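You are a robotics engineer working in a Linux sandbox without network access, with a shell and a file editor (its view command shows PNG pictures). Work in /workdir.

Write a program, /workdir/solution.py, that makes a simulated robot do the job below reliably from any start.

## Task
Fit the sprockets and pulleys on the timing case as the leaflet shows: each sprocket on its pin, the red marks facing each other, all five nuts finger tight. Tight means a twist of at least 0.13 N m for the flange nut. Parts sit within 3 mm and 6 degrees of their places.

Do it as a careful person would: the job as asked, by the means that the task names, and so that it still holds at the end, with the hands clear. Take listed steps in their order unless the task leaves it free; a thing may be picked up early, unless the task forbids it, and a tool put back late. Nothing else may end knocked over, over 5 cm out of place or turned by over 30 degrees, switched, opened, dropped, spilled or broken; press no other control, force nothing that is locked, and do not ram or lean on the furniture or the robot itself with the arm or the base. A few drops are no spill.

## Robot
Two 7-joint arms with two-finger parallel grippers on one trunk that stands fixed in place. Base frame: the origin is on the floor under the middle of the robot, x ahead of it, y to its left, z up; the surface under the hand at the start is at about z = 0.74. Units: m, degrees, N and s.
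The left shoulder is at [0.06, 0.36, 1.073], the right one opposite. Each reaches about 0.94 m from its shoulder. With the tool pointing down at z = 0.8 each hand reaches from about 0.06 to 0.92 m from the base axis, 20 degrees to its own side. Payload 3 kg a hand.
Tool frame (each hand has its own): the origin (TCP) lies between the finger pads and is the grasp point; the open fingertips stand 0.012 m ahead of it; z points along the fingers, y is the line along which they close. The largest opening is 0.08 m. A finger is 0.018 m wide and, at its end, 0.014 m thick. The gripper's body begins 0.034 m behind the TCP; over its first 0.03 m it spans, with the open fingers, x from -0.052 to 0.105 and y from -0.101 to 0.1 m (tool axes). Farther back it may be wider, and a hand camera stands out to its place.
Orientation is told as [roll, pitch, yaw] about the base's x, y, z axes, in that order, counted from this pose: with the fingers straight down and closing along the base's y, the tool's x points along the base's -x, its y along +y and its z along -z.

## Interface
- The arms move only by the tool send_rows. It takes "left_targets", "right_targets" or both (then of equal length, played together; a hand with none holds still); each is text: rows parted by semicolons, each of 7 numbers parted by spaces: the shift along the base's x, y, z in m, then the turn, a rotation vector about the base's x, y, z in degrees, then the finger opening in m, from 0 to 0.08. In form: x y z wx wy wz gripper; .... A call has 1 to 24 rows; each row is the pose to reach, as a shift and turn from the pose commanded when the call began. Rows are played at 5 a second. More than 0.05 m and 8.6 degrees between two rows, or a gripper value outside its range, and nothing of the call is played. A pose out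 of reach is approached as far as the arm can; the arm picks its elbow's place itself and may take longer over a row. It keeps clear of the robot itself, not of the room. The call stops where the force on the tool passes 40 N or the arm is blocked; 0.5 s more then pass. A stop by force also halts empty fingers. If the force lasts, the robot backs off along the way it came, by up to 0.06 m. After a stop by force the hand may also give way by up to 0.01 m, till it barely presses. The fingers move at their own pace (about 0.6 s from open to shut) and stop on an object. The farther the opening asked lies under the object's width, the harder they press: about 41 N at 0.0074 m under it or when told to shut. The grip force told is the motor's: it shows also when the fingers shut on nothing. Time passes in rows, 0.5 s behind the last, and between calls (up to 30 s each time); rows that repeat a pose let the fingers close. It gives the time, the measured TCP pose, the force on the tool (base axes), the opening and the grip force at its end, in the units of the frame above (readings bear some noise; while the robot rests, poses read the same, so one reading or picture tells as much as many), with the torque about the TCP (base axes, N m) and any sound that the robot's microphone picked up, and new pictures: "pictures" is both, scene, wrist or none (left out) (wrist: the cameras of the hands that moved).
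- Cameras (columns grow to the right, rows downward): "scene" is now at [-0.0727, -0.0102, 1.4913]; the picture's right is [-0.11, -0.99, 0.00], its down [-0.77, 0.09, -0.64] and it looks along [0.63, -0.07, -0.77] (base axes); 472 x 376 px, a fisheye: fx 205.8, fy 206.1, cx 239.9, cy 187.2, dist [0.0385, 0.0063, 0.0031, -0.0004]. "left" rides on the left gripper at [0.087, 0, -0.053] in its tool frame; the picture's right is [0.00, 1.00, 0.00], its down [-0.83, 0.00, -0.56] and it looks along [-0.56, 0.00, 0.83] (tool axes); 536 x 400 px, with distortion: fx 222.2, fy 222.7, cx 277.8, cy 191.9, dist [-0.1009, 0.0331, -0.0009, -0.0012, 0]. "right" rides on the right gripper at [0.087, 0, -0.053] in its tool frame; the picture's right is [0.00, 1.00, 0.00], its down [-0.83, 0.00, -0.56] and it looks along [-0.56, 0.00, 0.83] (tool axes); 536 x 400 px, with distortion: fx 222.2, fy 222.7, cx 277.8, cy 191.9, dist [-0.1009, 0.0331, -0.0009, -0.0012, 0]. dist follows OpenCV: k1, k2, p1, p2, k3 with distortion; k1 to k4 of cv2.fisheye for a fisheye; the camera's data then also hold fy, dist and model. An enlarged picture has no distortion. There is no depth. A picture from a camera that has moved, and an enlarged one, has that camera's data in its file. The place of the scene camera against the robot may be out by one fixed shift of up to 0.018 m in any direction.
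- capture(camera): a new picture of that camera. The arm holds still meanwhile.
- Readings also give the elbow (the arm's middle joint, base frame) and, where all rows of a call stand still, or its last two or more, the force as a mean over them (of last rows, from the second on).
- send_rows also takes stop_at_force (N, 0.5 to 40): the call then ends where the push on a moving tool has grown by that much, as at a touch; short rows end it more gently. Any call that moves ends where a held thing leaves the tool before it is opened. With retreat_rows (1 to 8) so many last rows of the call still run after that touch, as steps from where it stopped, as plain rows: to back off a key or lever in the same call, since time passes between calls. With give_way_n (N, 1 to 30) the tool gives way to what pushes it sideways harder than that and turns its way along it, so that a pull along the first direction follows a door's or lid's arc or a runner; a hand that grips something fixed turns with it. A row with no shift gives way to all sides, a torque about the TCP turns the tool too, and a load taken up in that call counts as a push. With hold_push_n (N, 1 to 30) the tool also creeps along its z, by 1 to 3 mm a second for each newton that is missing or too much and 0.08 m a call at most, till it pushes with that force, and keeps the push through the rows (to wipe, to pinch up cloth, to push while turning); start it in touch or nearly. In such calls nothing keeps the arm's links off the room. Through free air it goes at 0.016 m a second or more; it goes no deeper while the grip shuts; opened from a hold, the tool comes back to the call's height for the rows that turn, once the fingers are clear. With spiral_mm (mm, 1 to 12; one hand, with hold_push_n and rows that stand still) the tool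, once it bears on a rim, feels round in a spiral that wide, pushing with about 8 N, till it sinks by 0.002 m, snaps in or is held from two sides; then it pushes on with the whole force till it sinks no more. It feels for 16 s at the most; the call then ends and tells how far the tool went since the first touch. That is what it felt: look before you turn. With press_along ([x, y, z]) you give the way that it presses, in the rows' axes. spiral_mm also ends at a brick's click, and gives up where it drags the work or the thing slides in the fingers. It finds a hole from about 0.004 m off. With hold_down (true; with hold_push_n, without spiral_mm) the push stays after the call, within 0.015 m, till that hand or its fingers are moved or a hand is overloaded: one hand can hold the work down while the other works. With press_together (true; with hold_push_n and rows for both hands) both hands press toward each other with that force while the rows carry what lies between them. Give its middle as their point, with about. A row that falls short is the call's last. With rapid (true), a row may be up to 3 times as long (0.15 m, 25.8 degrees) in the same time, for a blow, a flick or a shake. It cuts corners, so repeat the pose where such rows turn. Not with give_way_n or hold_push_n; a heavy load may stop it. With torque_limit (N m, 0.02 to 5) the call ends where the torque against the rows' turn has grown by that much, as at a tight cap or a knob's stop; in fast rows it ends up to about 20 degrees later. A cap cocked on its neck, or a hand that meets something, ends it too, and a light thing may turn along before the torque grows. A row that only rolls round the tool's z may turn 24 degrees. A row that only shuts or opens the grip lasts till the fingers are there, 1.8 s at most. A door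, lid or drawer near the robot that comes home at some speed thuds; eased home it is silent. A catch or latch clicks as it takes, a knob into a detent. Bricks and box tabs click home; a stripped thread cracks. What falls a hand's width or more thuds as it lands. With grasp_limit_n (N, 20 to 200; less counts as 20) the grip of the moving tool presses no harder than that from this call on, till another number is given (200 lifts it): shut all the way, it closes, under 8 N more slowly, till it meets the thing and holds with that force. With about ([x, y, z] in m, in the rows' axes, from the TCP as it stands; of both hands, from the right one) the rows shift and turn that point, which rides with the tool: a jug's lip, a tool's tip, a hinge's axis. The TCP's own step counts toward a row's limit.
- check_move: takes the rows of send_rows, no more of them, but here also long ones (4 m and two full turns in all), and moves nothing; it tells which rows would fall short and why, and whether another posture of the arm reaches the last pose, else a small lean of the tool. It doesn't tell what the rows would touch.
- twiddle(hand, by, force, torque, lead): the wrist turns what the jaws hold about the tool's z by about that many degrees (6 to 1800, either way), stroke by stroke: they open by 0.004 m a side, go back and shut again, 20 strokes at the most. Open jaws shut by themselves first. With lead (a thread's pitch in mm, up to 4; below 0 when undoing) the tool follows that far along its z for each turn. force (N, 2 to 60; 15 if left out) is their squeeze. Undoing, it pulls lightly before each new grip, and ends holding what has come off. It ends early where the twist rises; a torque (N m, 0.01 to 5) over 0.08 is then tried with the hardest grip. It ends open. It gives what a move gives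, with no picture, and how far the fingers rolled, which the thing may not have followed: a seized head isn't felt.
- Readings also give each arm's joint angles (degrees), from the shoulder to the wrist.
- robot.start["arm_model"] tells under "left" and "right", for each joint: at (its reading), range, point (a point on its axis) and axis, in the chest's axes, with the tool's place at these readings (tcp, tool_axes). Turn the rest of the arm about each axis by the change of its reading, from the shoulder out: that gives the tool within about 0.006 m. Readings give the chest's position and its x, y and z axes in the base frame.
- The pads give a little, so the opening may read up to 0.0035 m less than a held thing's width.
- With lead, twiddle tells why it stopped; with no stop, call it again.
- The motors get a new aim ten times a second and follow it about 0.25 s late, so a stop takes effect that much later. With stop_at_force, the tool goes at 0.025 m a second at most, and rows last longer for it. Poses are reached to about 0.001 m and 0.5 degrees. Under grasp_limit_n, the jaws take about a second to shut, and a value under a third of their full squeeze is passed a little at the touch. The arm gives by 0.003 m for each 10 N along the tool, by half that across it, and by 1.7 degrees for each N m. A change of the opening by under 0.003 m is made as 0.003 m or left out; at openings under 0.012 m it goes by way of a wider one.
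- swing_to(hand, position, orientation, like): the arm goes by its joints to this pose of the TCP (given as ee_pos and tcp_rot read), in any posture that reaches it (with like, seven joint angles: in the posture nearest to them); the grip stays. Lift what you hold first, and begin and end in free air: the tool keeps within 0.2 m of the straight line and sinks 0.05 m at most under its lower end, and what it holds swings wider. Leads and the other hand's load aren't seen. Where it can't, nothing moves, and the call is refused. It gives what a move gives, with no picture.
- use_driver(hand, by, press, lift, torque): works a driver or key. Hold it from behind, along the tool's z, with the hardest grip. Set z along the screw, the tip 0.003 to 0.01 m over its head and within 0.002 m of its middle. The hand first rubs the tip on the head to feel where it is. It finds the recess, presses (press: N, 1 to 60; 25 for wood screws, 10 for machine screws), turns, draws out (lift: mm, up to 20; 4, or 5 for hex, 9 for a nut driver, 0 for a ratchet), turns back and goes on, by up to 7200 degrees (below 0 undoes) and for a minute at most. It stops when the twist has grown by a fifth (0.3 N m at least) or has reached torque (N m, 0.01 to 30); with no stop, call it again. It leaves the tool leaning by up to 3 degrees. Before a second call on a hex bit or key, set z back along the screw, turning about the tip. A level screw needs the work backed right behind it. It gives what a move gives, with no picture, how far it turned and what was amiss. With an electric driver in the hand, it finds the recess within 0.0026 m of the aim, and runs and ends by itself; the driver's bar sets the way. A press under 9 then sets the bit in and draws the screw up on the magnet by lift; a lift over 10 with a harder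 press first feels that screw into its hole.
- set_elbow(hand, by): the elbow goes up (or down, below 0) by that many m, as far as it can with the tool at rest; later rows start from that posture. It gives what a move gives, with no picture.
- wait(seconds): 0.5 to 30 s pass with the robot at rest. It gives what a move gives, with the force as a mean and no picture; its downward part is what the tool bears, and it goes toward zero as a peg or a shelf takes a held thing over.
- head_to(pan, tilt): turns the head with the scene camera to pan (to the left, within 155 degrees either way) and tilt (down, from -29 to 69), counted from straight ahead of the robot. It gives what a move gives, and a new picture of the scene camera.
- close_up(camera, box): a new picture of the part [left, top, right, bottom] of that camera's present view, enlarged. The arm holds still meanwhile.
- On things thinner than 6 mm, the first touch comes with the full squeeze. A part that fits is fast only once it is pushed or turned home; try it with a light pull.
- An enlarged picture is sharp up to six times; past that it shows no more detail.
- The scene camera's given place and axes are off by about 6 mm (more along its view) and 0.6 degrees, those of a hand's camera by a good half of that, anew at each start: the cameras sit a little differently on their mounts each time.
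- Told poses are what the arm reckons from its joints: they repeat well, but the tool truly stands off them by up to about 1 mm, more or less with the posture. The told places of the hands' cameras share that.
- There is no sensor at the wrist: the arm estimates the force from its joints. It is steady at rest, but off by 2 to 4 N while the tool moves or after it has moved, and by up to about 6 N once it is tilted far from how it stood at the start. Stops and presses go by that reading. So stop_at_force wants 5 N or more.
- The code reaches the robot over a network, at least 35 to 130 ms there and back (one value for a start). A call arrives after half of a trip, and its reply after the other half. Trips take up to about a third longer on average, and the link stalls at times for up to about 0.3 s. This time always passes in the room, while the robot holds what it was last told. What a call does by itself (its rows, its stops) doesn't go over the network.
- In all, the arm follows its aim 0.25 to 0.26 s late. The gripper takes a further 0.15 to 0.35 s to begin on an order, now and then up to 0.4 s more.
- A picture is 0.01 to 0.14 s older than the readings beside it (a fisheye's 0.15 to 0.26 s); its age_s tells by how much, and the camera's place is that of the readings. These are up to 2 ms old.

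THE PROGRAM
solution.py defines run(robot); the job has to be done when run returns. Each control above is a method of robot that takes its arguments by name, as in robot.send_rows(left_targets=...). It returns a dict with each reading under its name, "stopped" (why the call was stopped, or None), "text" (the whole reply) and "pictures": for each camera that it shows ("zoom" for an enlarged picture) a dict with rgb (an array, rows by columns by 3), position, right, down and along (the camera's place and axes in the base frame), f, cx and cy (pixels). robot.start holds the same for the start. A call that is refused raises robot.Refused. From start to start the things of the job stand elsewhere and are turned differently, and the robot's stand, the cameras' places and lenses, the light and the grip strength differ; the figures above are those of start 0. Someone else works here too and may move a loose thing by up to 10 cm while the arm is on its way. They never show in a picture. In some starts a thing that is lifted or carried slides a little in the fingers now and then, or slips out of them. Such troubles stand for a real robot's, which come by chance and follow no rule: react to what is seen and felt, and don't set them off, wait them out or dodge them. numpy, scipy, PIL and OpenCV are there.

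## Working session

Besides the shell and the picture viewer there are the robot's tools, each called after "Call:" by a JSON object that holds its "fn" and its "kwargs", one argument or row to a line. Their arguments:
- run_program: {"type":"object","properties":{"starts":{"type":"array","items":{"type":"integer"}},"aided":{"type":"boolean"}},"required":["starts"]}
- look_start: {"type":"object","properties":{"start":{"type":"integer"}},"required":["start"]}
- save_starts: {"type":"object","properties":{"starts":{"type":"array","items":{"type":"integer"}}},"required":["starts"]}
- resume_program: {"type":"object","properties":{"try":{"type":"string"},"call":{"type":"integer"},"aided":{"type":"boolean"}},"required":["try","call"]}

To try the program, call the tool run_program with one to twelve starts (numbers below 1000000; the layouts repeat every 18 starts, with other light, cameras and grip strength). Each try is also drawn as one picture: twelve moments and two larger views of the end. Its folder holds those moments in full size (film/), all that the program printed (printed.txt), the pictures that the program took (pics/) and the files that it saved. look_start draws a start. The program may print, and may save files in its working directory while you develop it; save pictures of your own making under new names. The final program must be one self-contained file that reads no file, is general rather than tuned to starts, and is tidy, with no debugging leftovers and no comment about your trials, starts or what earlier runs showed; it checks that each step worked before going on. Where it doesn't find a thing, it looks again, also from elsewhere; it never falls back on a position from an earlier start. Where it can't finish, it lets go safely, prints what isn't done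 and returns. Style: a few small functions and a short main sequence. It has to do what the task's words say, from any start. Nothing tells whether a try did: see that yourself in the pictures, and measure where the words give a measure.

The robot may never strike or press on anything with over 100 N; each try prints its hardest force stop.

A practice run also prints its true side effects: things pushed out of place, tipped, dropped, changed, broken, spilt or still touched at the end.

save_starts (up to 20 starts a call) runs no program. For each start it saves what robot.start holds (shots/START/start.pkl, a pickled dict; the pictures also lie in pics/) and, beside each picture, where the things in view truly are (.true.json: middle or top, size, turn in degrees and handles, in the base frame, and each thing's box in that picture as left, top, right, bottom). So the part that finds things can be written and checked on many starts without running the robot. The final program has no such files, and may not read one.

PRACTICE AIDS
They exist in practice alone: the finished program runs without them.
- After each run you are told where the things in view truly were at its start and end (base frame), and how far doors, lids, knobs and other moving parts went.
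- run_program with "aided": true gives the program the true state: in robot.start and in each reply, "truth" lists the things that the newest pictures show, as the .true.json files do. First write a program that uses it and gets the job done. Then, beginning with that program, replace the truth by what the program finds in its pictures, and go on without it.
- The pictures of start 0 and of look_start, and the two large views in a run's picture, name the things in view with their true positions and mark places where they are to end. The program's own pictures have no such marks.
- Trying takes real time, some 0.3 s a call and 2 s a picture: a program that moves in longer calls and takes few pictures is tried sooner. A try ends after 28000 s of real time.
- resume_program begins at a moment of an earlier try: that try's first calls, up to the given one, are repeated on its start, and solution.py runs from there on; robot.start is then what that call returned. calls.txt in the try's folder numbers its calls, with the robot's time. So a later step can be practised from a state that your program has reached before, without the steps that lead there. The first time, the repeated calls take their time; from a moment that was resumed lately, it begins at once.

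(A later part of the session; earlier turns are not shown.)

```bash
cd /workdir; ls; ls dev; wc -l dev/main.py; diff dev/main.py solution.py && echo same; sed -n 1,330p dev/main.py
```

```text
__pycache__
dev
pics
runs
shots
solution.py
start0
base0.py
base1.py
build.sh
cal.py
col.py
det.py
det2.py
det3.py
drop.py
dropcam.py
ed.py
err.py
exp.py
fp.py
home.py
hooks.py
leaf.py
limit.py
m1.py
m2.py
m3.py
m4.py
m5.py
main.py
main_v1.py
main_v2.py
main_v3.py
main_v4.py
main_v5.py
main_v6.py
margin.py
margin2.py
metro.py
mont.py
mos.py
off1.py
off2.py
off3.py
off4.py
off5.py
ov.py
redo.py
seats.py
short.py
short0.py
st.py
story.py
surv.py
t1.py
t2.py
t3.py
t4.py
t5.py
t6.py
tr.sh
truth.py
tw.py
tw2.py
twoview.py
unused.py
upto2.py
vis.py
1258 dev/main.py
same
"""Fit the pins, sprockets, washers, guide, pulleys and nuts on the timing case.

Lengths are in mm and angles in degrees. A pose is [x, y, z, yaw, tilt]: a part's pose is that of
the middle of its underside, a hand's that of its TCP (tilt 0: fingers straight down).
"""
from collections import namedtuple
from contextlib import suppress
from functools import cached_property
from itertools import product
from operator import itemgetter

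import cv2
import numpy as np
from scipy.optimize import least_squares
from scipy.spatial.transform import Rotation

# ------------------------------------------------------------------ the parts and their places

# A turned body: profile is [(radius, height), ...]; a hollow one is cut out of those before it.
Solid = namedtuple('Solid', 'profile x y hollow hexagon drawn', defaults=(0, 0, False, False, True))
# The fingers close on this width when the hand is turned against the part by turn, or whole periods more.
# Where there is room, they come down opened by spare more than that.
Side = namedtuple('Side', 'width turn period spare', defaults=(0, 10, 9))
# sides, tips: where to grip, and how high the fingertips stand over the underside; the usual ones first.
# key: the solid that shows how the part is turned. look: its rings seen from above, at the height level.
# lie: the pose of its solids against the spot that it stands on.
Kind = namedtuple('Kind', 'name radius height sides tips solids key level look lie', defaults=[(0, 0, 0, 0, 0)])
Seat = namedtuple('Seat', 'kind where pose entry')
Part = namedtuple('Part', 'kind pose')


def bore(radius, height, chamfer, x=0):
    wide = radius + chamfer
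    return Solid([(radius, 0), (radius, height - chamfer), (wide, height)], x, hollow=True)


def disc(radius, bottom, top, chamfer):
    return Solid([(radius, bottom), (radius, top - chamfer), (radius - chamfer, top)])


def pulley(name, colour):
    solids = [disc(28, 1.5, 24.5, 0.6), Solid([(19, 23.3), (19, 24.5)], hollow=True), disc(12, 0, 26, 0.5),
              bore(7.2, 26, 1)]
    look = [(colour, 13, 18, .6), ('round', 11.4, 12.6, .2), ('round', 18.4, 19.6, .2), (colour, 22, 27, -.6)]
    return Kind(name, 28, 26, [Side(56)], (12,), solids, None, 24, look)


PIN = Kind('drive pin', 4, 24, [Side(8)], (13.5, 9), [Solid([(4, 1.5), (4, 22.5), (3, 24)])], None, 9,
           [('speck', 0, 5, 1.3), ('wood', 5, 12, -1.5)])
CAM = Kind('cam sprocket', 52, 30, [Side(46, spare=6)], (15.5,),
           [Solid([(50, 0), (50, 21.5)], drawn=False), Solid([(45.3, 13), (45.3, 21.5)], hollow=True),
            disc(23, 13, 30, 0.6), bore(7.2, 30, 0.5), bore(4.35, 30, 0, x=16)], -1, 21.5,
           [('round', 44.7, 45.9, .5), ('edge', 48, 52, .35), ('grey', 0, 45, .2), ('edge', 56, 60, -.3)])
WASHER = Kind('sprocket washer', 18, 5, [Side(36)], (-1,), [disc(18, 0.5, 5, 0.6), bore(5.4, 5, 0.8)], None, 19,
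              [('round', 17, 18.5, .6), ('round', 5, 6.5, .25), ('grey', 8, 16, .2), ('edge', 9, 15, -.4),
               ('light', 8, 16, -.2)])
CRANK = Kind('crank sprocket', 26, 26, [Side(52)], (12,),
             [Solid([(24.5, 0), (24.5, 26)], drawn=False), bore(7.2, 26, 0.5), bore(3.3, 26, 0, x=15.5)], -1, 26,
             [('round', 6.6, 7.8, .3), ('edge', 23, 26, .45), ('grey', 9, 22, .2), ('edge', 10, 20, -.3),
              ('light', 0, 6, -.15), ('light', 10, 20, .15)])
GUIDE = Kind('belt guide', 28, 4, [Side(56)], (-1,), [disc(28, 0.5, 4, 0.6), bore(5.4, 4, 0.9)], None, 18,
             [('gold', 8, 26, .6), ('round', 27, 28.5, .4)])
TENSIONER = pulley('tensioner pulley', 'blue')
IDLER = pulley('idler pulley', 'orange')
NUT = Kind('flange nut', 11, 13, [Side(17, 30, 60), Side(17, 0, 2.5)], (4.5, 7.5),
           [Solid([(11, 0), (11, 2.4)]), Solid([(8, 2.4), (8, 12.6)], hexagon=True), bore(5.2, 12.6, 0.6)], 1, 9,
           [('gold', 6, 10, 1), ('gold', 15, 19, -1)])
KINDS, DISCS = (CAM, IDLER, TENSIONER, GUIDE, WASHER, CRANK, NUT, PIN), (WASHER, GUIDE)

LYING_PIN = PIN._replace(radius=12, height=8, sides=[Side(8, 0, 180), Side(24, 90, 180)], tips=(0.8,),
                         solids=[Solid([(3, 0), (4, 1.5), (4, 22.5), (3, 24)])], lie=(-12, 0, 4, 0, 90))
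LYING_NUT = NUT._replace(radius=12, height=22, sides=[Side(21, 0, 180)], tips=(2.5,), key=None,
                         lie=(-1, 0, 11.2, 0, 106))
UPTURNED_NUT = NUT._replace(sides=[Side(22)], tips=(3,), lie=(0, 0, 12.6, 0, 180))
FALLEN = (LYING_PIN, LYING_NUT, UPTURNED_NUT)

# The case's frame: on the table between the two cam studs, with y pointing away from the crank.
PLATE, RIM, HUB, DISH, REST = 16, 20, 28, 41, 14
Stud = namedtuple('Stud', 'name x y hub shank tip rim')
FAR, NEAR, CRANK_STUD, TENSIONER_STUD, IDLER_STUD = STUDS = (
    Stud('far cam', 57, 0, 24, 55, 73, 60), Stud('near cam', -57, 0, 24, 55, 73, 60),
    Stud('crank', 0, -225, 22, 51, 68, 42), Stud('tensioner', -66, -117, 14, 51, 64, 38),
    Stud('idler', 66, -130, 14, 51, 64, 38))
BOLTS = ((0, 74), (0, -282), (126, -81), (-128, -81))
CASE = [solid._replace(x=s.x, y=s.y) for s in STUDS for solid in (
    disc(s.hub, PLATE, HUB, 0.6),
    Solid([(7, HUB), (7, s.shank), (4.9, s.shank + 3), (4.9, s.tip - 1.8), (4, s.tip)]))]
CASE += [Solid([(4.15, PLATE), (4.15, HUB - 0.6), (4.75, HUB)], x, hollow=True) for x in (41, -41)]


def on_stud(kind, stud, height, yaw=0):
    return Seat(kind, stud.name, (stud.x, stud.y, height, yaw, 0), stud.tip)


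SEATS = (Seat(PIN, FAR.name, (41, 0, PLATE, 0, 0), HUB), Seat(PIN, NEAR.name, (-41, 0, PLATE, 180, 0), HUB),
         on_stud(CAM, FAR, HUB, 180), on_stud(CAM, NEAR, HUB, 0),
         on_stud(WASHER, FAR, 58), on_stud(WASHER, NEAR, 58),
         on_stud(CRANK, CRANK_STUD, HUB, -90), on_stud(GUIDE, CRANK_STUD, 54),
         on_stud(TENSIONER, TENSIONER_STUD, HUB), on_stud(IDLER, IDLER_STUD, HUB),
         on_stud(NUT, FAR, 63), on_stud(NUT, NEAR, 63), on_stud(NUT, CRANK_STUD, 58),
         on_stud(NUT, TENSIONER_STUD, 54), on_stud(NUT, IDLER_STUD, 54))

TABLE = 740                  # rough height of the table; the cameras measure it
TRAVEL, OVERVIEW = 865, 1090  # heights of the TCP that clear the studs, and everything
TALL, LEAFLET_LEAN = 275, 0.26
PITCH, TWIST = 1.5, 0.25     # the nuts' thread, and the torque in N m that they get


class Trouble(Exception):
    """A step did not go as planned."""


class OutOfReach(Trouble):
    """An arm fell short of a pose."""


# ------------------------------------------------------------------ geometry

FINGERS_DOWN, NOTHING = np.diag([-1., 1, -1, 1]), np.zeros((0, 3))


def rigid(rotation, position):
    matrix = np.eye(4)
    matrix[:3, :3], matrix[:3, 3] = rotation, position
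    return matrix


def frame(pose):
    return rigid(Rotation.from_euler('ZY', pose[3:5], degrees=True).as_matrix(), pose[:3])


def tool_frame(pose):
    return frame(pose) @ FINGERS_DOWN


def apply(matrix, points):
    return np.asarray(points, float) @ matrix[:3, :3].T + matrix[:3, 3]


def motion(start, goal):
    """The shift and the rotation vector that take one frame to another."""
    turn = Rotation.from_matrix(goal[:3, :3] @ start[:3, :3].T)
    return np.r_[goal[:3, 3] - start[:3, 3], turn.as_rotvec(degrees=True)]


def chain(pose, local):
    """The pose that is given as local in the level frame of pose."""
    return np.r_[apply(frame([*pose[:4], 0]), local[:3]), pose[3] + local[3], local[4]]


def at_height(pose, z):
    return np.r_[pose[:2], z, pose[3:]]


def wrap(angle):
    return (angle + 180) % 360 - 180


def steps(start, goal, stride):
    """Poses along the straight way from start to goal, at most stride and 7.5 degrees apart."""
    way = goal - start
    count = int(max(np.linalg.norm(way[:3]) / stride, np.hypot(*way[3:]) / 7.5)) + 1
    return [*np.linspace(start, goal, count + 1)[1:]]


def circle(x, y, radius, z, spacing=3):
    a = np.linspace(0, 2 * np.pi, max(8, int(6.3 * radius / spacing)), endpoint=False)
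    return np.c_[x + radius * np.cos(a), y + radius * np.sin(a), np.full(len(a), z)]


def border(corners, spacing):
    """Points along a closed polygon."""
    return np.vstack([np.linspace(a, b, int(np.linalg.norm(b - a) / spacing) + 1, endpoint=False)
                      for a, b in zip(corners, np.roll(corners, -1, 0))])


def level(points, z):
    return np.c_[points, np.full(len(points), z)]


def hull(points):
    return cv2.convexHull(np.float32(points[:, :2]))[:, 0]


def depth_in(polygon, point):
    return cv2.pointPolygonTest(polygon, (float(point[0]), float(point[1])), True)


def spread(points, count):
    """The first few of the points that lie well apart from each other."""
    chosen = []
    for point in points:
        if len(chosen) < count and all(np.hypot(*(point - other)[:2]) > 80 for other in chosen):
            chosen.append(point)
    return chosen


def swell(solid, angle):
    """How much farther than its profile a solid reaches in that direction."""
    return 1 / np.cos((angle + np.pi / 6) % (np.pi / 3) - np.pi / 6) if solid.hexagon else np.ones_like(angle)


def inside(solids, points):
    within = np.zeros(points.shape[:-1], bool)
    for s in solids:
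        radii, heights = np.transpose(s.profile)
        x, y, z, skin = points[..., 0] - s.x, points[..., 1] - s.y, points[..., 2], -0.1 if s.hollow else 0.1
        here = np.hypot(x, y) < np.interp(z, heights, radii) * swell(s, np.arctan2(y, x)) - 2 * skin
        here &= (z > heights[0] + skin) & (z < heights[-1] - skin)
        within = within & ~here if s.hollow else within | here
    return within


def outline(solids, eye):
    """Points and tangents along those edges of the solids that can be seen from eye."""
    lines = []
    for s in (s for s in solids if s.drawn):
        for radius, z in s.profile:
            a = np.linspace(0, 2 * np.pi, 6 * max(4, int(radius / 2)) + 1)
            r = radius * swell(s, a)
            lines.append(np.c_[s.x + r * np.cos(a), s.y + r * np.sin(a), np.full(len(a), z)])
        for (r0, z0), (r1, z1) in zip(s.profile, s.profile[1:]):
            if r0 == r1 and not s.hollow and not s.hexagon:
                bearing, away = np.arctan2(eye[1] - s.y, eye[0] - s.x), np.hypot(eye[1] - s.y, eye[0] - s.x)
                for a in bearing + np.arccos(min(1, r0 / away)) * np.array([-1, 1]):
                    x, y = s.x + r0 * np.cos(a), s.y + r0 * np.sin(a)
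                    lines.append(np.linspace((x, y, z0), (x, y, z1), int(z1 - z0) + 1))
    points = np.vstack([(line[1:] + line[:-1]) / 2 for line in lines])
    tangents = np.vstack([np.diff(line, axis=0) for line in lines])
    rays = (eye - points) / np.linalg.norm(eye - points, axis=1, keepdims=True)
    seen = ~inside(solids, points[:, None] + rays[:, None] * np.geomspace(0.3, 60, 30)[:, None]).any(1)
    return points[seen], tangents[seen]


# ------------------------------------------------------------------ pictures

CELL = 1.25                  # side of a pixel in the maps of the table
MAP_X, MAP_Y = np.arange(240, 1010, CELL), np.arange(-740, 700, CELL)


def ramp(value, zero, one):
    return np.clip((value - zero) / (one - zero), 0, 1).astype(np.float32)


def gradient(image, blur):
    image = cv2.GaussianBlur(16 * np.sqrt(image + 4), (0, 0), blur)
    return (cv2.Sobel(image, -1, 1, 0) + 1j * cv2.Sobel(image, -1, 0, 1)) / 8


def edge_field(slope):
    """Complex: the size (0 to 1) tells how clear an edge is, the angle is twice that of its normal."""
    energy = (slope * slope).mean(2)
    return (energy / (np.abs(energy) + 6)).astype(np.complex64)


def tint(image):
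    """Redness, blueness and brightness, as logarithms."""
    red, green, blue = cv2.split(np.log(cv2.GaussianBlur(image, (0, 0), 0.8) + 6))
    return np.dstack([red - green, blue - green, green])


def ring_mean(layer, inner, outer):
    """The mean over a ring about each cell of a map; of an edge field, how well it runs along the ring."""
    n = int(outer / CELL) + 1
    y, x = np.mgrid[-n:n + 1, -n:n + 1] * CELL
    ring = ramp(np.hypot(x, y) - inner, -.6, .6) * ramp(outer - np.hypot(x, y), -.6, .6)
    ring, twice = ring / ring.sum(), 2 * np.arctan2(y, x)
    if np.iscomplexobj(layer):
        return cv2.filter2D(layer.real, -1, ring * np.cos(twice)) + cv2.filter2D(layer.imag, -1, ring * np.sin(twice))
    return cv2.filter2D(layer, -1, ring)


def specks(light):
    """How much darker each cell is than the darkest 40 mm line through it."""
    lines = []
    for angle in np.radians(range(0, 180, 12)):
        x, y = np.round(16 * np.array([np.cos(angle), np.sin(angle)])).astype(int).tolist()
        stroke = cv2.line(np.zeros((33, 33), np.uint8), (16 - x, 16 - y), (16 + x, 16 + y), 1)
        lines.append(cv2.morphologyEx(light, cv2.MORPH_CLOSE, stroke))
    return np.min(lines, 0) - light


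def map_points(cells):
    """Base x and y of map cells that are given as (column, row)."""
    return np.reshape(cells, (-1, 2))[:, ::-1] * CELL + (MAP_X[0], MAP_Y[0])


def map_cells(points):
    return np.int32(np.round((points[..., :2] - (MAP_X[0], MAP_Y[0])) / CELL))[..., ::-1]


def peaks(score, floor):
    rows, columns = np.nonzero((score >= cv2.dilate(score, np.ones((15, 15), np.uint8))) & (score > floor))
    return sorted(zip(score[rows, columns], map(tuple, map_points(np.c_[columns, rows]))), reverse=True)


def told_camera(picture):
    axes = np.transpose([picture[axis] for axis in ('right', 'down', 'along')])
    return rigid(axes, 1000 * np.array(picture['position']))


class View:
    """An enlarged picture from a hand's camera, with the tool's place when it was taken."""

    def __init__(self, hand, picture):
        self.hand = hand
        self.image = np.asarray(picture['rgb'], np.float32)
        self.lens = np.array([[picture['f'], 0, picture['cx']], [0, picture['f'], picture['cy']], [0, 0, 1]])
        self.tool = told_camera(picture) @ np.linalg.inv(hand.told_mount)

    @property
    def camera(self):
        return self.tool @ self.hand.mount

    @cached_property
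    def slope(self):
        return gradient(self.image, 1)

    @cached_property
    def edges(self):
        field = edge_field(self.slope)
        return cv2.GaussianBlur(field.real, (0, 0), 1.2) + 1j * cv2.GaussianBlur(field.imag, (0, 0), 1.2)

    def pixels(self, model, points):
        """Where points show, for a model whose frame is given in the camera's."""
        rays = apply(model, points) @ self.lens.T
        return rays[:, :2] / np.maximum(rays[:, 2:], 1)

    def trace(self, solids, model):
        """A model's edge points within the picture, their pixels and their normals there."""
```

```bash
cd /workdir; sed -n 330,780p dev/main.py
```

```text
        """A model's edge points within the picture, their pixels and their normals there."""
        points, tangents = outline(solids, np.linalg.inv(model)[:3, 3])
        at = self.pixels(model, points)
        along = self.pixels(model, points + 0.01 * tangents) - at
        normals = along[:, ::-1] * (-1, 1) / (np.linalg.norm(along, axis=1, keepdims=True) + 1e-12)
        shown = np.all((at > 3) & (at < np.subtract(self.image.shape[1::-1], 4)), axis=1)
        return points[shown], at[shown], normals[shown]

    def agreement(self, at, normals):
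        """How well edges at these pixels (the last axis but one) match the picture's."""
        at = np.clip(np.round(at).astype(int), 0, np.subtract(self.image.shape[1::-1], 1))
        return (self.edges[at[..., 1], at[..., 0]] * (normals[:, 0] - 1j * normals[:, 1]) ** 2).real.sum(-1)

    def match(self, solids, model, window, search):
        """Pair a model's edge points with the picture's edges, after a search that many mm across and up."""
        points, at, normals = self.trace(solids, model)
        if len(points) < 10:
            return points, at, normals, np.zeros(len(points))
        if search.any():
            spans = np.int32(search * self.lens[0, 0] / np.linalg.norm(apply(model, points.mean(0))) / 2)
            shifts = 2 * np.array(list(product(*(range(-span, span + 1) for span in spans))))
            telling = normals ** 2 @ (search > 0) > 0.25
            at = at + shifts[self.agreement(at[telling] + shifts[:, None], normals[telling]).argmax()]
        steps = np.arange(-window, window + 0.01, 0.25)
        across = np.float32(at[:, None] + normals[:, None] * steps[:, None])
        x, y = (cv2.remap(part.astype(np.float32), across[..., 0], across[..., 1], cv2.INTER_CUBIC)
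                for part in (self.slope.real, self.slope.imag))
        nx, ny = normals.T[..., None, None]
        step = np.linalg.norm(x * nx + y * ny, axis=2) - np.linalg.norm(x * ny - y * nx, axis=2)
        crest = np.zeros_like(step)
        crest[:, 1:-1] = np.maximum(step[:, 1:-1], 0) * (step[:, 1:-1] >= np.maximum(step[:, 2:], step[:, :-2]))
        best = (np.sqrt(crest) * np.exp(-(steps / window) ** 2)).argmax(1)
        strength = crest[np.arange(len(best)), best]
        return points, at + normals * steps[best, None], normals, (strength > 2.5) * np.sqrt(strength / (strength + 8))

    def from_above(self, z=TABLE):
        """The picture as a map of the plane at height z, and which cells of it are seen."""
        model = np.linalg.inv(self.camera) @ np.c_[[0, CELL, 0, 0], [CELL, 0, 0, 0], [MAP_X[0], MAP_Y[0], z, 1]]
        image, seen = (cv2.warpPerspective(layer, self.lens @ model[:3], (len(MAP_Y), len(MAP_X)),
                                           flags=cv2.INTER_LINEAR | cv2.WARP_INVERSE_MAP, borderMode=edge)
                       for layer, edge in ((self.image, cv2.BORDER_REPLICATE),
                                           (np.ones_like(self.image[..., 0]), cv2.BORDER_CONSTANT)))
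        return image, seen > 0.99


class Chart:
    """A view laid flat on the table, as maps of edges and of colours; these are counted from the table's."""

    def __init__(self, view):
        image, self.seen = view.from_above()
        self.eye = view.camera[:3, 3]
        red, blue, light = cv2.split(tint(image) - view.hand.table_tint)
        field = edge_field(gradient(image, 0.7))
        layers = dict(
            seen=np.float32(1), round=field, edge=np.abs(field), light=light, pale=light + 3 * red, speck=specks(light),
            gold=ramp(blue, -.3, -.5) * ramp(red, .6, .5), blue=ramp(blue, .18, .35), orange=ramp(red, .38, .55),
            wood=ramp(red, .18, .25), table=ramp(red, .14, .08) * ramp(abs(blue), .16, .1) * ramp(light, -1.1, -.8),
            grey=ramp(red, .02, .08) * ramp(red, .3, .22) * ramp(blue, -.03, .02) * ramp(blue, .25, .18))
        self.layers = {name: layer * self.seen for name, layer in layers.items()}

    def scale(self, z):
        """How much a plane at height z is enlarged about the spot under the camera."""
        return (self.eye[2] - TABLE) / (self.eye[2] - z)

    def ring(self, name, inner, outer, z):
        return ring_mean(self.layers[name], inner * self.scale(z), outer * self.scale(z))

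    def likeness(self, kind, z):
        return sum(weight * self.ring(name, inner, outer, z) for name, inner, outer, weight in kind.look)

    def lifted(self, xy, z):
        """The point at height z that shows at xy."""
        return self.eye + (np.r_[xy, TABLE] - self.eye) / self.scale(z)


def align(views, solids, place, guess, doubt, search=(0, 0)):
    """Adjust guess until the solids' edges lie on those in the views.

    place(values, view) gives the model's frame in the camera's; doubt tells how far off each value
    may be (0: not at all). Returns the values and the share of the edges that were found.
    """
    guess, doubt = np.array(guess, float), np.array(doubt, float)
    values, free = guess.copy(), doubt > 0

    def misfit(trial):
        values[free] = trial
        gaps = np.concatenate([((view.pixels(place(values, view), points) - found) * normals).sum(1) * weight
                               for view, (points, found, normals, weight) in zip(views, pairs)])
        bounded = window / 3 * np.arctan(3 * gaps / window)
        return np.r_[bounded * np.sqrt(60 * len(views) / (len(gaps) + 1)), (values - guess)[free] / doubt[free]]

    for window, shift in ((6, 1), (5, 0.3), (3, 0), (2, 0), (1.5, 0)):
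        pairs = [view.match(solids, place(values, view), window, shift * np.array(search)) for view in views]
        values[free] = least_squares(misfit, values[free], max_nfev=15).x
    found = np.concatenate([weight for *_, weight in pairs]) > 0
    return values, found.sum() / max(len(found), 20)


def recognise(views, guess, doubt, search):
    """Align a part that is near guess, whichever way its key is turned. Returns the share, and the part.

    The yaw of a leaning part is the way it leans, so its key is left out.
    """
    kind, pose = guess
    key = None if kind.key is None else kind.solids[kind.key]
    plain = [s for s in kind.solids if s is not key]

    def place(values, view):
        return np.linalg.inv(view.camera) @ frame(values) @ frame(kind.lie)

    if key is None or pose[4]:
        pose, share = align(views, plain, place, pose, doubt, search)
    else:
        pose, _ = align(views, plain, place, pose, np.multiply(doubt, (1, 1, 1, 0, 1)), search)
        pose = max((pose + (0, 0, 0, turn, 0) for turn in range(0, 60 if key.hexagon else 360, 3)),
                   key=lambda p: sum(view.agreement(*view.trace([key], place(p, view))[1:]) for view in views))
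        pose, share = align(views, kind.solids, place, pose, doubt)
    return share, Part(kind, pose)


def best_fit(views, guesses, doubt, search):
    """The best of the guesses once aligned, and its share. A middling one is tried again from close by."""
    share, part = max((recognise(views, guess, doubt, search) for guess in guesses), key=itemgetter(0))
    for nudge in np.random.default_rng(0).normal(0, 0.25, (16, 5)) * doubt:
        if 0.3 < share < 0.6:
            retry = recognise(views, part._replace(pose=part.pose + nudge), doubt, (0, 0))
            share, part = max((share, part), retry, key=itemgetter(0))
    return share, part


def leanings(parts):
    """The ways in which these parts may be propped up at one edge."""
    return [Part(kind, pose + (0, 0, kind.radius * abs(np.sin(np.radians(lean))), turn, lean))
            for kind, pose in parts for lean in (-36, -22, -10, 10, 22, 36)
            for turn in ((0,) if kind in (LYING_PIN, LYING_NUT) else range(0, 180, 45))]


def in_hand(grasp, view):
    return np.linalg.inv(grasp_frame(grasp) @ view.hand.mount)


# A grasp is the hand's pose against a part: [ahead, aside, up] in the hand's heading, then its turn and tilt.

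def holding(pose, grasp):
    """The pose of a hand that has this grasp of a part at pose; it leans with the part as far as it can."""
    position = apply(frame(pose) @ frame([0, 0, 0, grasp[3], 0]), grasp[:3])
    return np.r_[position, pose[3] + grasp[3], grasp[4] + pose[4] * np.cos(np.radians(grasp[3]))]


def grasp_frame(grasp):
    return tool_frame(holding(np.zeros(5), grasp))


def finger_grasp(tips, tilt, offset, aside=0):
    """The grasp with the lowest corner of the fingers tips over the underside, and well on the part's axis."""
    sin, cos = np.sin(np.radians(tilt)), np.cos(np.radians(tilt))
    inset = min(9, 1 + 2 * cos / (abs(sin) + 1e-9))
    ahead = 12 * sin - np.sign(tilt) * (9 * cos - inset) + offset
    return np.array([ahead, aside, tips + 12 * cos + 9 * abs(sin), 0, tilt])


# ------------------------------------------------------------------ the hands

UPPER_ARM, FOREARM, WRIST_OFFSET, WRIST = 327, 393, 88, 207


def hand_boxes(opening):
    """The hand as boxes in the tool's frame, for y > 0: least and greatest x, y and z. Fingers first."""
    y = opening / 2
    return np.array([(-9, 9, y, y + 14.5, -5, 12), (-9.5, 9.5, y + 2, y + 21, -13, -5),
                     (-10.5, 10.5, y + 6, y + 27, -34, -13), (-26, 26, 0, 103, -130, -34),
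                     (-52, -26, 0, 19, -82, -44), (78, 98, 0, 20, -66, -48), (26, 112, 0, 20, -95, -64),
                     (-75, 50, 0, 75, -280, -112)], float)


def clearance(pose, opening, obstacles):
    """The least distance, up to 20 mm, from a hand at pose to the obstacles' points."""
    near = obstacles[np.hypot(*(obstacles[:, :2] - pose[:2]).T) < 140 + 4 * abs(pose[4])]
    points, boxes = apply(np.linalg.inv(tool_frame(pose)), near)[:, None], hand_boxes(opening)
    points[..., 1] = abs(points[..., 1])
    gaps = np.maximum(np.maximum(boxes[:, ::2] - points, points - boxes[:, 1::2]), 0)
    return np.sqrt((gaps ** 2).sum(2).min(initial=400))


def lowest_point(pose):
    """The height of the lowest corner of the hand, leaving out the fingers."""
    corners = [(x, 0, box[5]) for box in hand_boxes(0)[3:] for x in box[:2]]
    return apply(tool_frame(pose), corners)[:, 2].min()


class Hand:
    """One arm with its gripper and camera."""

    def __init__(self, robot, side):
        self.robot, self.side = robot, side
        model, self.picture = robot.start['arm_model'][side], robot.start['pictures'][side]
        self.shoulder = 1000 * np.add(robot.start['chest position'], model['point'][0])
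        self.wrist_sense = np.sign(model['axis'][6][2])
        self.wrist_range = np.sort(self.wrist_sense * np.array(model['range'][6]))
        self.read(robot.start)
        self.aim, self.jaws = self.tool, 80
        self.mount = self.told_mount = np.linalg.inv(self.tool) @ told_camera(self.picture)
        self.table_tint = self.case = self.load = None

    def read(self, reply):
        position, angles = 1000 * np.array(reply[self.side + '_ee_pos']), reply[self.side + '_tcp_rot']
        self.tool = rigid(Rotation.from_euler('xyz', angles, degrees=True).as_matrix(), position) @ FINGERS_DOWN
        wound = self.bearing(position) + self.wrist_sense * reply[self.side + '_joint angles'][6]
        self.pose = np.r_[position, wound + wrap(angles[2] - wound), angles[1]]
        self.opening, self.force = 1000 * reply[self.side + '_opening'], np.linalg.norm(reply[self.side + '_force'])
        return reply['stopped']

    def fingertips(self):
        return apply(self.tool, [(0, sign * (self.opening / 2 + 7), 12) for sign in (-1, 1)])

    def bearing(self, position):
        return np.degrees(np.arctan2(position[1] - self.shoulder[1], position[0] - self.shoulder[0]))

    def slack(self, pose):
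        """How far inside the arm's reach a pose is; below 0 where the arm or the wrist can't take it."""
        tool = tool_frame(pose)
        inward = apply(np.linalg.inv(tool), self.shoulder)[:2]
        arm = apply(tool, np.r_[WRIST_OFFSET * inward / np.linalg.norm(inward), -WRIST]) - self.shoulder
        span, out = np.linalg.norm(arm), np.hypot(*arm[:2])
        cosine = (FOREARM ** 2 + span ** 2 - UPPER_ARM ** 2) / (2 * FOREARM * span)
        forearm = np.arctan2(-arm[2], out) + np.arccos(min(cosine, 1))
        bend = np.degrees(np.arctan2(-tool[2, 2], tool[:2, 2] @ arm[:2] / out) - forearm)
        least, most = self.wrist_range + self.bearing(pose)
        return UPPER_ARM + FOREARM - 3 - span if bend > -13 and least + 20 < pose[3] < most - 20 else -1

    def play(self, poses, **options):
        """Send the hand through these poses. Returns why it stopped early, if it did."""
        frames = [tool_frame(pose) for pose in poses]
        rows = [motion(self.aim, f) / (1000, 1000, 1000, 1, 1, 1) for f in frames]
        rows[:1] = np.linspace(0, rows[0], int(np.linalg.norm(rows[0][3:]) / 8.5) + 2)[1:]
        text = '; '.join(' '.join(f'{value:.5f}' for value in (*row, self.jaws / 1000)) for row in rows)
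        stopped = self.read(self.robot.send_rows(**{self.side + '_targets': text}, **options))
        arrived = np.all(np.linalg.norm(motion(self.tool, frames[-1]).reshape(2, 3), axis=1) < (3, 1.5))
        self.aim = frames[-1] if arrived and not stopped and 'hold_push_n' not in options else self.tool
        return stopped

    def move(self, goal, stride=40, rest=0, **options):
        """Go straight to goal and rest there for some rows. Returns why it stopped early, if it did."""
        poses = steps(self.pose, goal, stride) + [goal] * rest
        for first in range(0, len(poses), 20):
            stopped = self.play(poses[first:first + 20], **options)
            if stopped:
                return stopped
        return None

    def go(self, goal, **options):
        """A move through free air, which has to arrive."""
        for _ in range(3):
            stopped = self.move(goal, **options)
            if stopped or self.force > 14:
                raise Trouble(f'the {self.side} hand was stopped: {stopped or "it bears on something"}')
            if np.linalg.norm(self.pose[:3] - goal[:3]) < 3:
                return
        raise OutOfReach(f'the {self.side} hand does not reach')

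    def settle(self, goal):
        """Go to goal, and trim away what the hand stays off it."""
        for _ in range(3):
            self.go(goal, rest=3)
            error = self.pose - goal
            self.aim = rigid(self.aim[:3, :3], (self.aim[:3, 3] + self.pose[:3]) / 2)
            if abs(error[3:]).max() > 0.6:
                self.aim[:3, :3] = self.tool[:3, :3]
            elif np.hypot(*error[:2]) < 0.5:
                break

    def swing(self, goal):
        """Go to goal by the joints, into a posture like that at the start."""
        self.read(self.robot.swing_to(hand=self.side, position=list(goal[:3] / 1000), orientation=[0, goal[4], goal[3]],
                                      like=list(self.robot.start[self.side + '_joint angles'])))
        self.aim = self.tool

    def set_jaws(self, opening):
        self.jaws, row = opening, f'0 0 0 0 0 0 {opening / 1000:.4f}'
        return self.read(self.robot.send_rows(**{self.side + '_targets': f'{row}; {row}'}))

    def twiddle(self):
        """Turn a nut on by two turns, or until it is tight."""
        self.read(self.robot.twiddle(hand=self.side, by=720, force=45, torque=TWIST, lead=PITCH))
        self.aim, self.jaws = self.tool, self.opening

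    def look(self, point=None, radius=0):
        """A picture of what lies within radius of point; without one, of all that the fingers leave free."""
        box = np.array([114, 0, 442, 245])
        if point is not None:
            x, y, z = apply(np.linalg.inv(self.tool @ self.mount), point)
            scale = self.picture['f'] / max(z, 30)
            shrink = 1 + self.picture['dist'][0] * min((x * x + y * y) / z ** 2, 1)
            size = np.array(self.picture['rgb'].shape[1::-1])
            half = np.minimum(np.array([1.34, 1]) * max(radius * scale, 40), size / 2)
            middle = (self.picture['cx'], self.picture['cy']) + np.array([x, y]) * scale * shrink
            middle = np.clip(middle, half, size - half)
            box = np.r_[middle - half, middle + half]
        reply = self.robot.close_up(camera=self.side, box=[int(edge) for edge in box])
        return View(self, reply['pictures']['zoom'])


# ------------------------------------------------------------------ what stands on the table

def find_case(views):
    """The case's rough pose, from the rings of its five hubs."""
    fields = [edge_field(gradient(image, 0.7)) * seen for image, seen in (v.from_above(TABLE + HUB) for v in views)]
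    rings = {s.hub: np.max([ring_mean(field, s.hub - 1, s.hub + .3) for field in fields], 0) for s in STUDS}
    anchors = peaks(rings[FAR.hub], 0.1)[:12]
    rings = {hub: cv2.dilate(ring, np.ones((7, 7), np.uint8)) for hub, ring in rings.items()}

    def score(pose):
        cells = map_cells(apply(frame(pose), [(s.x, s.y, 0) for s in STUDS]))
        cells = np.clip(cells, 0, (len(MAP_Y) - 1, len(MAP_X) - 1))
        return np.mean([rings[s.hub][row, column] for s, (column, row) in zip(STUDS, cells)])

    poses = [chain([*xy, TABLE, yaw], (-FAR.x, -FAR.y, 0, 0, 0)) for _, xy in anchors for yaw in range(-180, 180)]
    best = max(poses, key=score, default=None)
    return best if best is not None and score(best) > 0.6 else None


def regions(mask, least_area):
    """The convex outlines of a map's larger patches."""
    mask = cv2.morphologyEx(np.uint8(mask), cv2.MORPH_CLOSE, np.ones((5, 5), np.uint8))
    outlines = [hull(map_points(c)) for c in cv2.findContours(mask, cv2.RETR_EXTERNAL, cv2.CHAIN_APPROX_SIMPLE)[0]]
    return [polygon for polygon in outlines if cv2.contourArea(polygon) > least_area]


def footprint(polygon):
    """The rectangle that a thing covers whose straight front edge is that of the polygon."""
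    points = level(border(polygon, 4), 0)
    turns = [frame([0, 0, 0, yaw, 0]) for yaw in np.arange(-20, 20, 0.25)]
    depths = [(points @ turn[:3, :3])[:, 0] for turn in turns]
    turn = turns[np.argmax([np.exp((depth.min() - depth) / 4).sum() for depth in depths])]
    depth, across, _ = (points @ turn[:3, :3]).T
    front, across = depth.min(), across[depth < depth.min() + 60]
    return hull(apply(turn, list(product((front, front + 200), (across.min(), across.max()), (0,)))))


def column_points(x, y, radius, top, inner):
    rings = [circle(x, y, r, top) for r in np.linspace(radius, inner, int((radius - inner) / 8) + 2)]
    return np.vstack(rings + [circle(x, y, radius, top - 8)])


RIM_POINTS = np.vstack([circle(s.x, s.y, s.rim, 0, spacing=8) for s in STUDS])


class Bench:
    """What is known of the case, the loose parts and the other things on the table."""

    def __init__(self):
        self.case, self.fitted, self.loose = None, [], []
        self.misses, self.fumbles = [], NOTHING  # parts that were not where they seemed, and where fingers failed
        self.top, self.tall, self.wood, self.walls = None, [], NOTHING, NOTHING

    @property
    def rim(self):
        return hull(apply(frame(self.case), RIM_POINTS))

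    def in_dish(self, point):
        """Whether point is over the dish of a fitted cam sprocket."""
        return any(24 < np.hypot(*(point[:2] - chain(self.case, seat.pose)[:2])) < 48
                   for seat in self.fitted if seat.kind is CAM)

    def floor(self, point):
        return self.case[2] + (DISH if self.in_dish(point) else PLATE * (depth_in(self.rim, point) > 0))

    def columns(self, without=None):
        """All round things, as (x, y, radius, top, inner radius)."""
        fixed = [(s.x, s.y, radius, top, 0) for s in STUDS for radius, top in ((s.hub, HUB), (7, s.shank), (5, s.tip))]
        fixed += [(x, y, radius, top, 0) for x, y in BOLTS for radius, top in ((13, 7), (9, 14))]
        fixed = np.array(fixed, float)
        fixed[:, (0, 1, 3)] = apply(frame(self.case), fixed[:, (0, 1, 3)])
        columns = list(fixed)
        fitted = [Part(seat.kind, chain(self.case, seat.pose)) for seat in self.fitted]
        for kind, pose in fitted + [part for part in self.loose if part is not without]:
            tiers = ((52, 21.5, 45), (45, 13, 23), (23, 30, 0)) if kind is CAM else ((kind.radius, kind.height, 0),)
            columns += [(*pose[:2], radius, pose[2] + top, inner) for radius, top, inner in tiers]
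        return columns

    def obstacles(self, without=None):
        """Points on everything that the hand must not touch, apart from the part without and its rest."""
        rim, wood = self.rim, self.wood
        if without is not None and without.kind in DISCS and without.pose[2] > self.case[2] + 4:
            wood = wood[np.hypot(*(wood[:, :2] - without.pose[:2]).T) > 65]
        plate = [(x, y, self.case[2] + PLATE) for x, y in product(*map(np.arange, rim.min(0), rim.max(0), (12, 12)))
                 if depth_in(rim, (x, y)) > 0]
        return np.vstack([self.walls, self.fumbles, wood, plate, level(border(rim, 3), self.case[2] + RIM)]
                         + [column_points(*column) for column in self.columns(without)])

    def map_furniture(self, charts):
        """Find the table top, the pale leaflet, the orange can and the low wooden rests."""
        seen = np.any([chart.seen for chart in charts], 0)
        table, pale, orange, wood = (np.min([np.where(c.seen, c.layers[name], 9) for c in charts], 0) * seen
                                     for name in ('table', 'pale', 'orange', 'wood'))
        self.top = max(regions(cv2.erode(table, np.ones((5, 5))) > 0.5, 0), key=cv2.contourArea)
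        pale *= cv2.fillConvexPoly(np.zeros_like(pale), map_cells(self.top), 1)
        cv2.fillConvexPoly(pale, map_cells(self.rim), 0)
        cv2.polylines(pale, [map_cells(self.rim)], True, 0, 40)
        leaflets = [footprint(polygon) for polygon in sorted(regions(pale > 0.3, 16000), key=cv2.contourArea)[-1:]]
        cans = [hull(np.vstack([polygon, polygon + (80, 0)])) for polygon in regions(orange > 0.5, 2500)]
        self.tall = leaflets + cans
        self.walls = np.vstack([NOTHING] + [
            level(border(polygon, 8) + (lean * height, 0), self.case[2] + height)
            for polygons, lean in ((leaflets, LEAFLET_LEAN), (cans, 0))
            for polygon, height in product(polygons, range(0, TALL + 1, 11))])
        rests = [polygon for polygon in regions(wood > 0.5, 1500) if cv2.contourArea(polygon) < 16000]
        self.wood = np.vstack([NOTHING] + [level(border(polygon, 3), self.case[2] + 16) for polygon in rests])

    def sightings(self, chart, kind):
        """(score, point, eye) wherever a chart shows something like this kind of part."""
        z, reach = self.case[2] + kind.level, max(kind.radius + 3, 10)
        cv2.fillConvexPoly(chart.layers['table'], map_cells(self.rim), 1)
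        score = chart.likeness(kind, z) * ramp(chart.ring('table', reach + 2, reach + 16, z), .05, .25)
        for value, xy in peaks(score * ramp(chart.ring('seen', 0, reach, z), .85, 1), 0.4):
            on_plate = depth_in(self.rim, chart.lifted(xy, z + PLATE)) > 0
            yield value, chart.lifted(xy, z + PLATE * on_plate), chart.eye
        for value, xy in peaks(chart.likeness(kind, z + DISH), 0.45) if kind in (WASHER, NUT) else ():
            if self.in_dish(chart.lifted(xy, z + DISH)):
                yield value + 0.1, chart.lifted(xy, z + DISH), chart.eye

    def doubt(self, kind, point, eye):
        """How much speaks against a sighting: it is off the table, on a known thing or in its shadow, or it misled."""
        x, y, radius, top, _ = np.transpose(self.columns())
        start = 0.04 if point[2] > self.case[2] + DISH else -0.03
        sight = point + np.linspace(start, 0.25, 60)[:, None, None] * (eye - point)
        gap = (np.hypot(sight[..., 0] - x, sight[..., 1] - y) - radius)[sight[..., 2] < top].min(initial=99)
        barred = gap < 1 or depth_in(self.top, point) < 8 or any(depth_in(p, point) > -3 for p in self.tall)
        misses = sum(k is kind and np.hypot(*(pose[:2] - point[:2])) < 12 for k, pose in self.misses)
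        return 9 if barred else 0.45 * ramp(gap, 12, 6) + 0.25 * misses

    def find_parts(self, charts):
        """Take the best sightings of each kind, as many as are still to be fitted; large parts first."""
        self.loose = []
        for kind in KINDS:
            wanted = sum(seat.kind is kind and seat not in self.fitted for seat in SEATS)
            sightings = [s for chart in charts for s in self.sightings(chart, kind)] if wanted else []
            for _ in range(wanted):
                rated = [(value - self.doubt(kind, point, eye), tuple(point)) for value, point, eye in sightings
                         if all(np.hypot(*(point - p.pose[:3])[:2]) > 16 for p in self.loose)]
                value, point = max(rated, default=(0, None))
                if value > 0.35:
                    self.loose.append(Part(kind, np.r_[point[:2], self.heights(kind, np.array(point))[0], 0, 0]))

    def heights(self, kind, point):
        """The heights at which a loose part may lie there, the likelier first."""
        if self.in_dish(point):
            return self.case[2] + np.array([DISH, DISH + 7])
        depth = depth_in(self.rim, point)
        ups = [PLATE] * (depth > 0) + [REST] * (depth <= 0 and kind in DISCS) + [0] * (depth < 15)
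        return self.case[2] + np.array(ups + [PLATE] * (-15 < depth <= 0))
```

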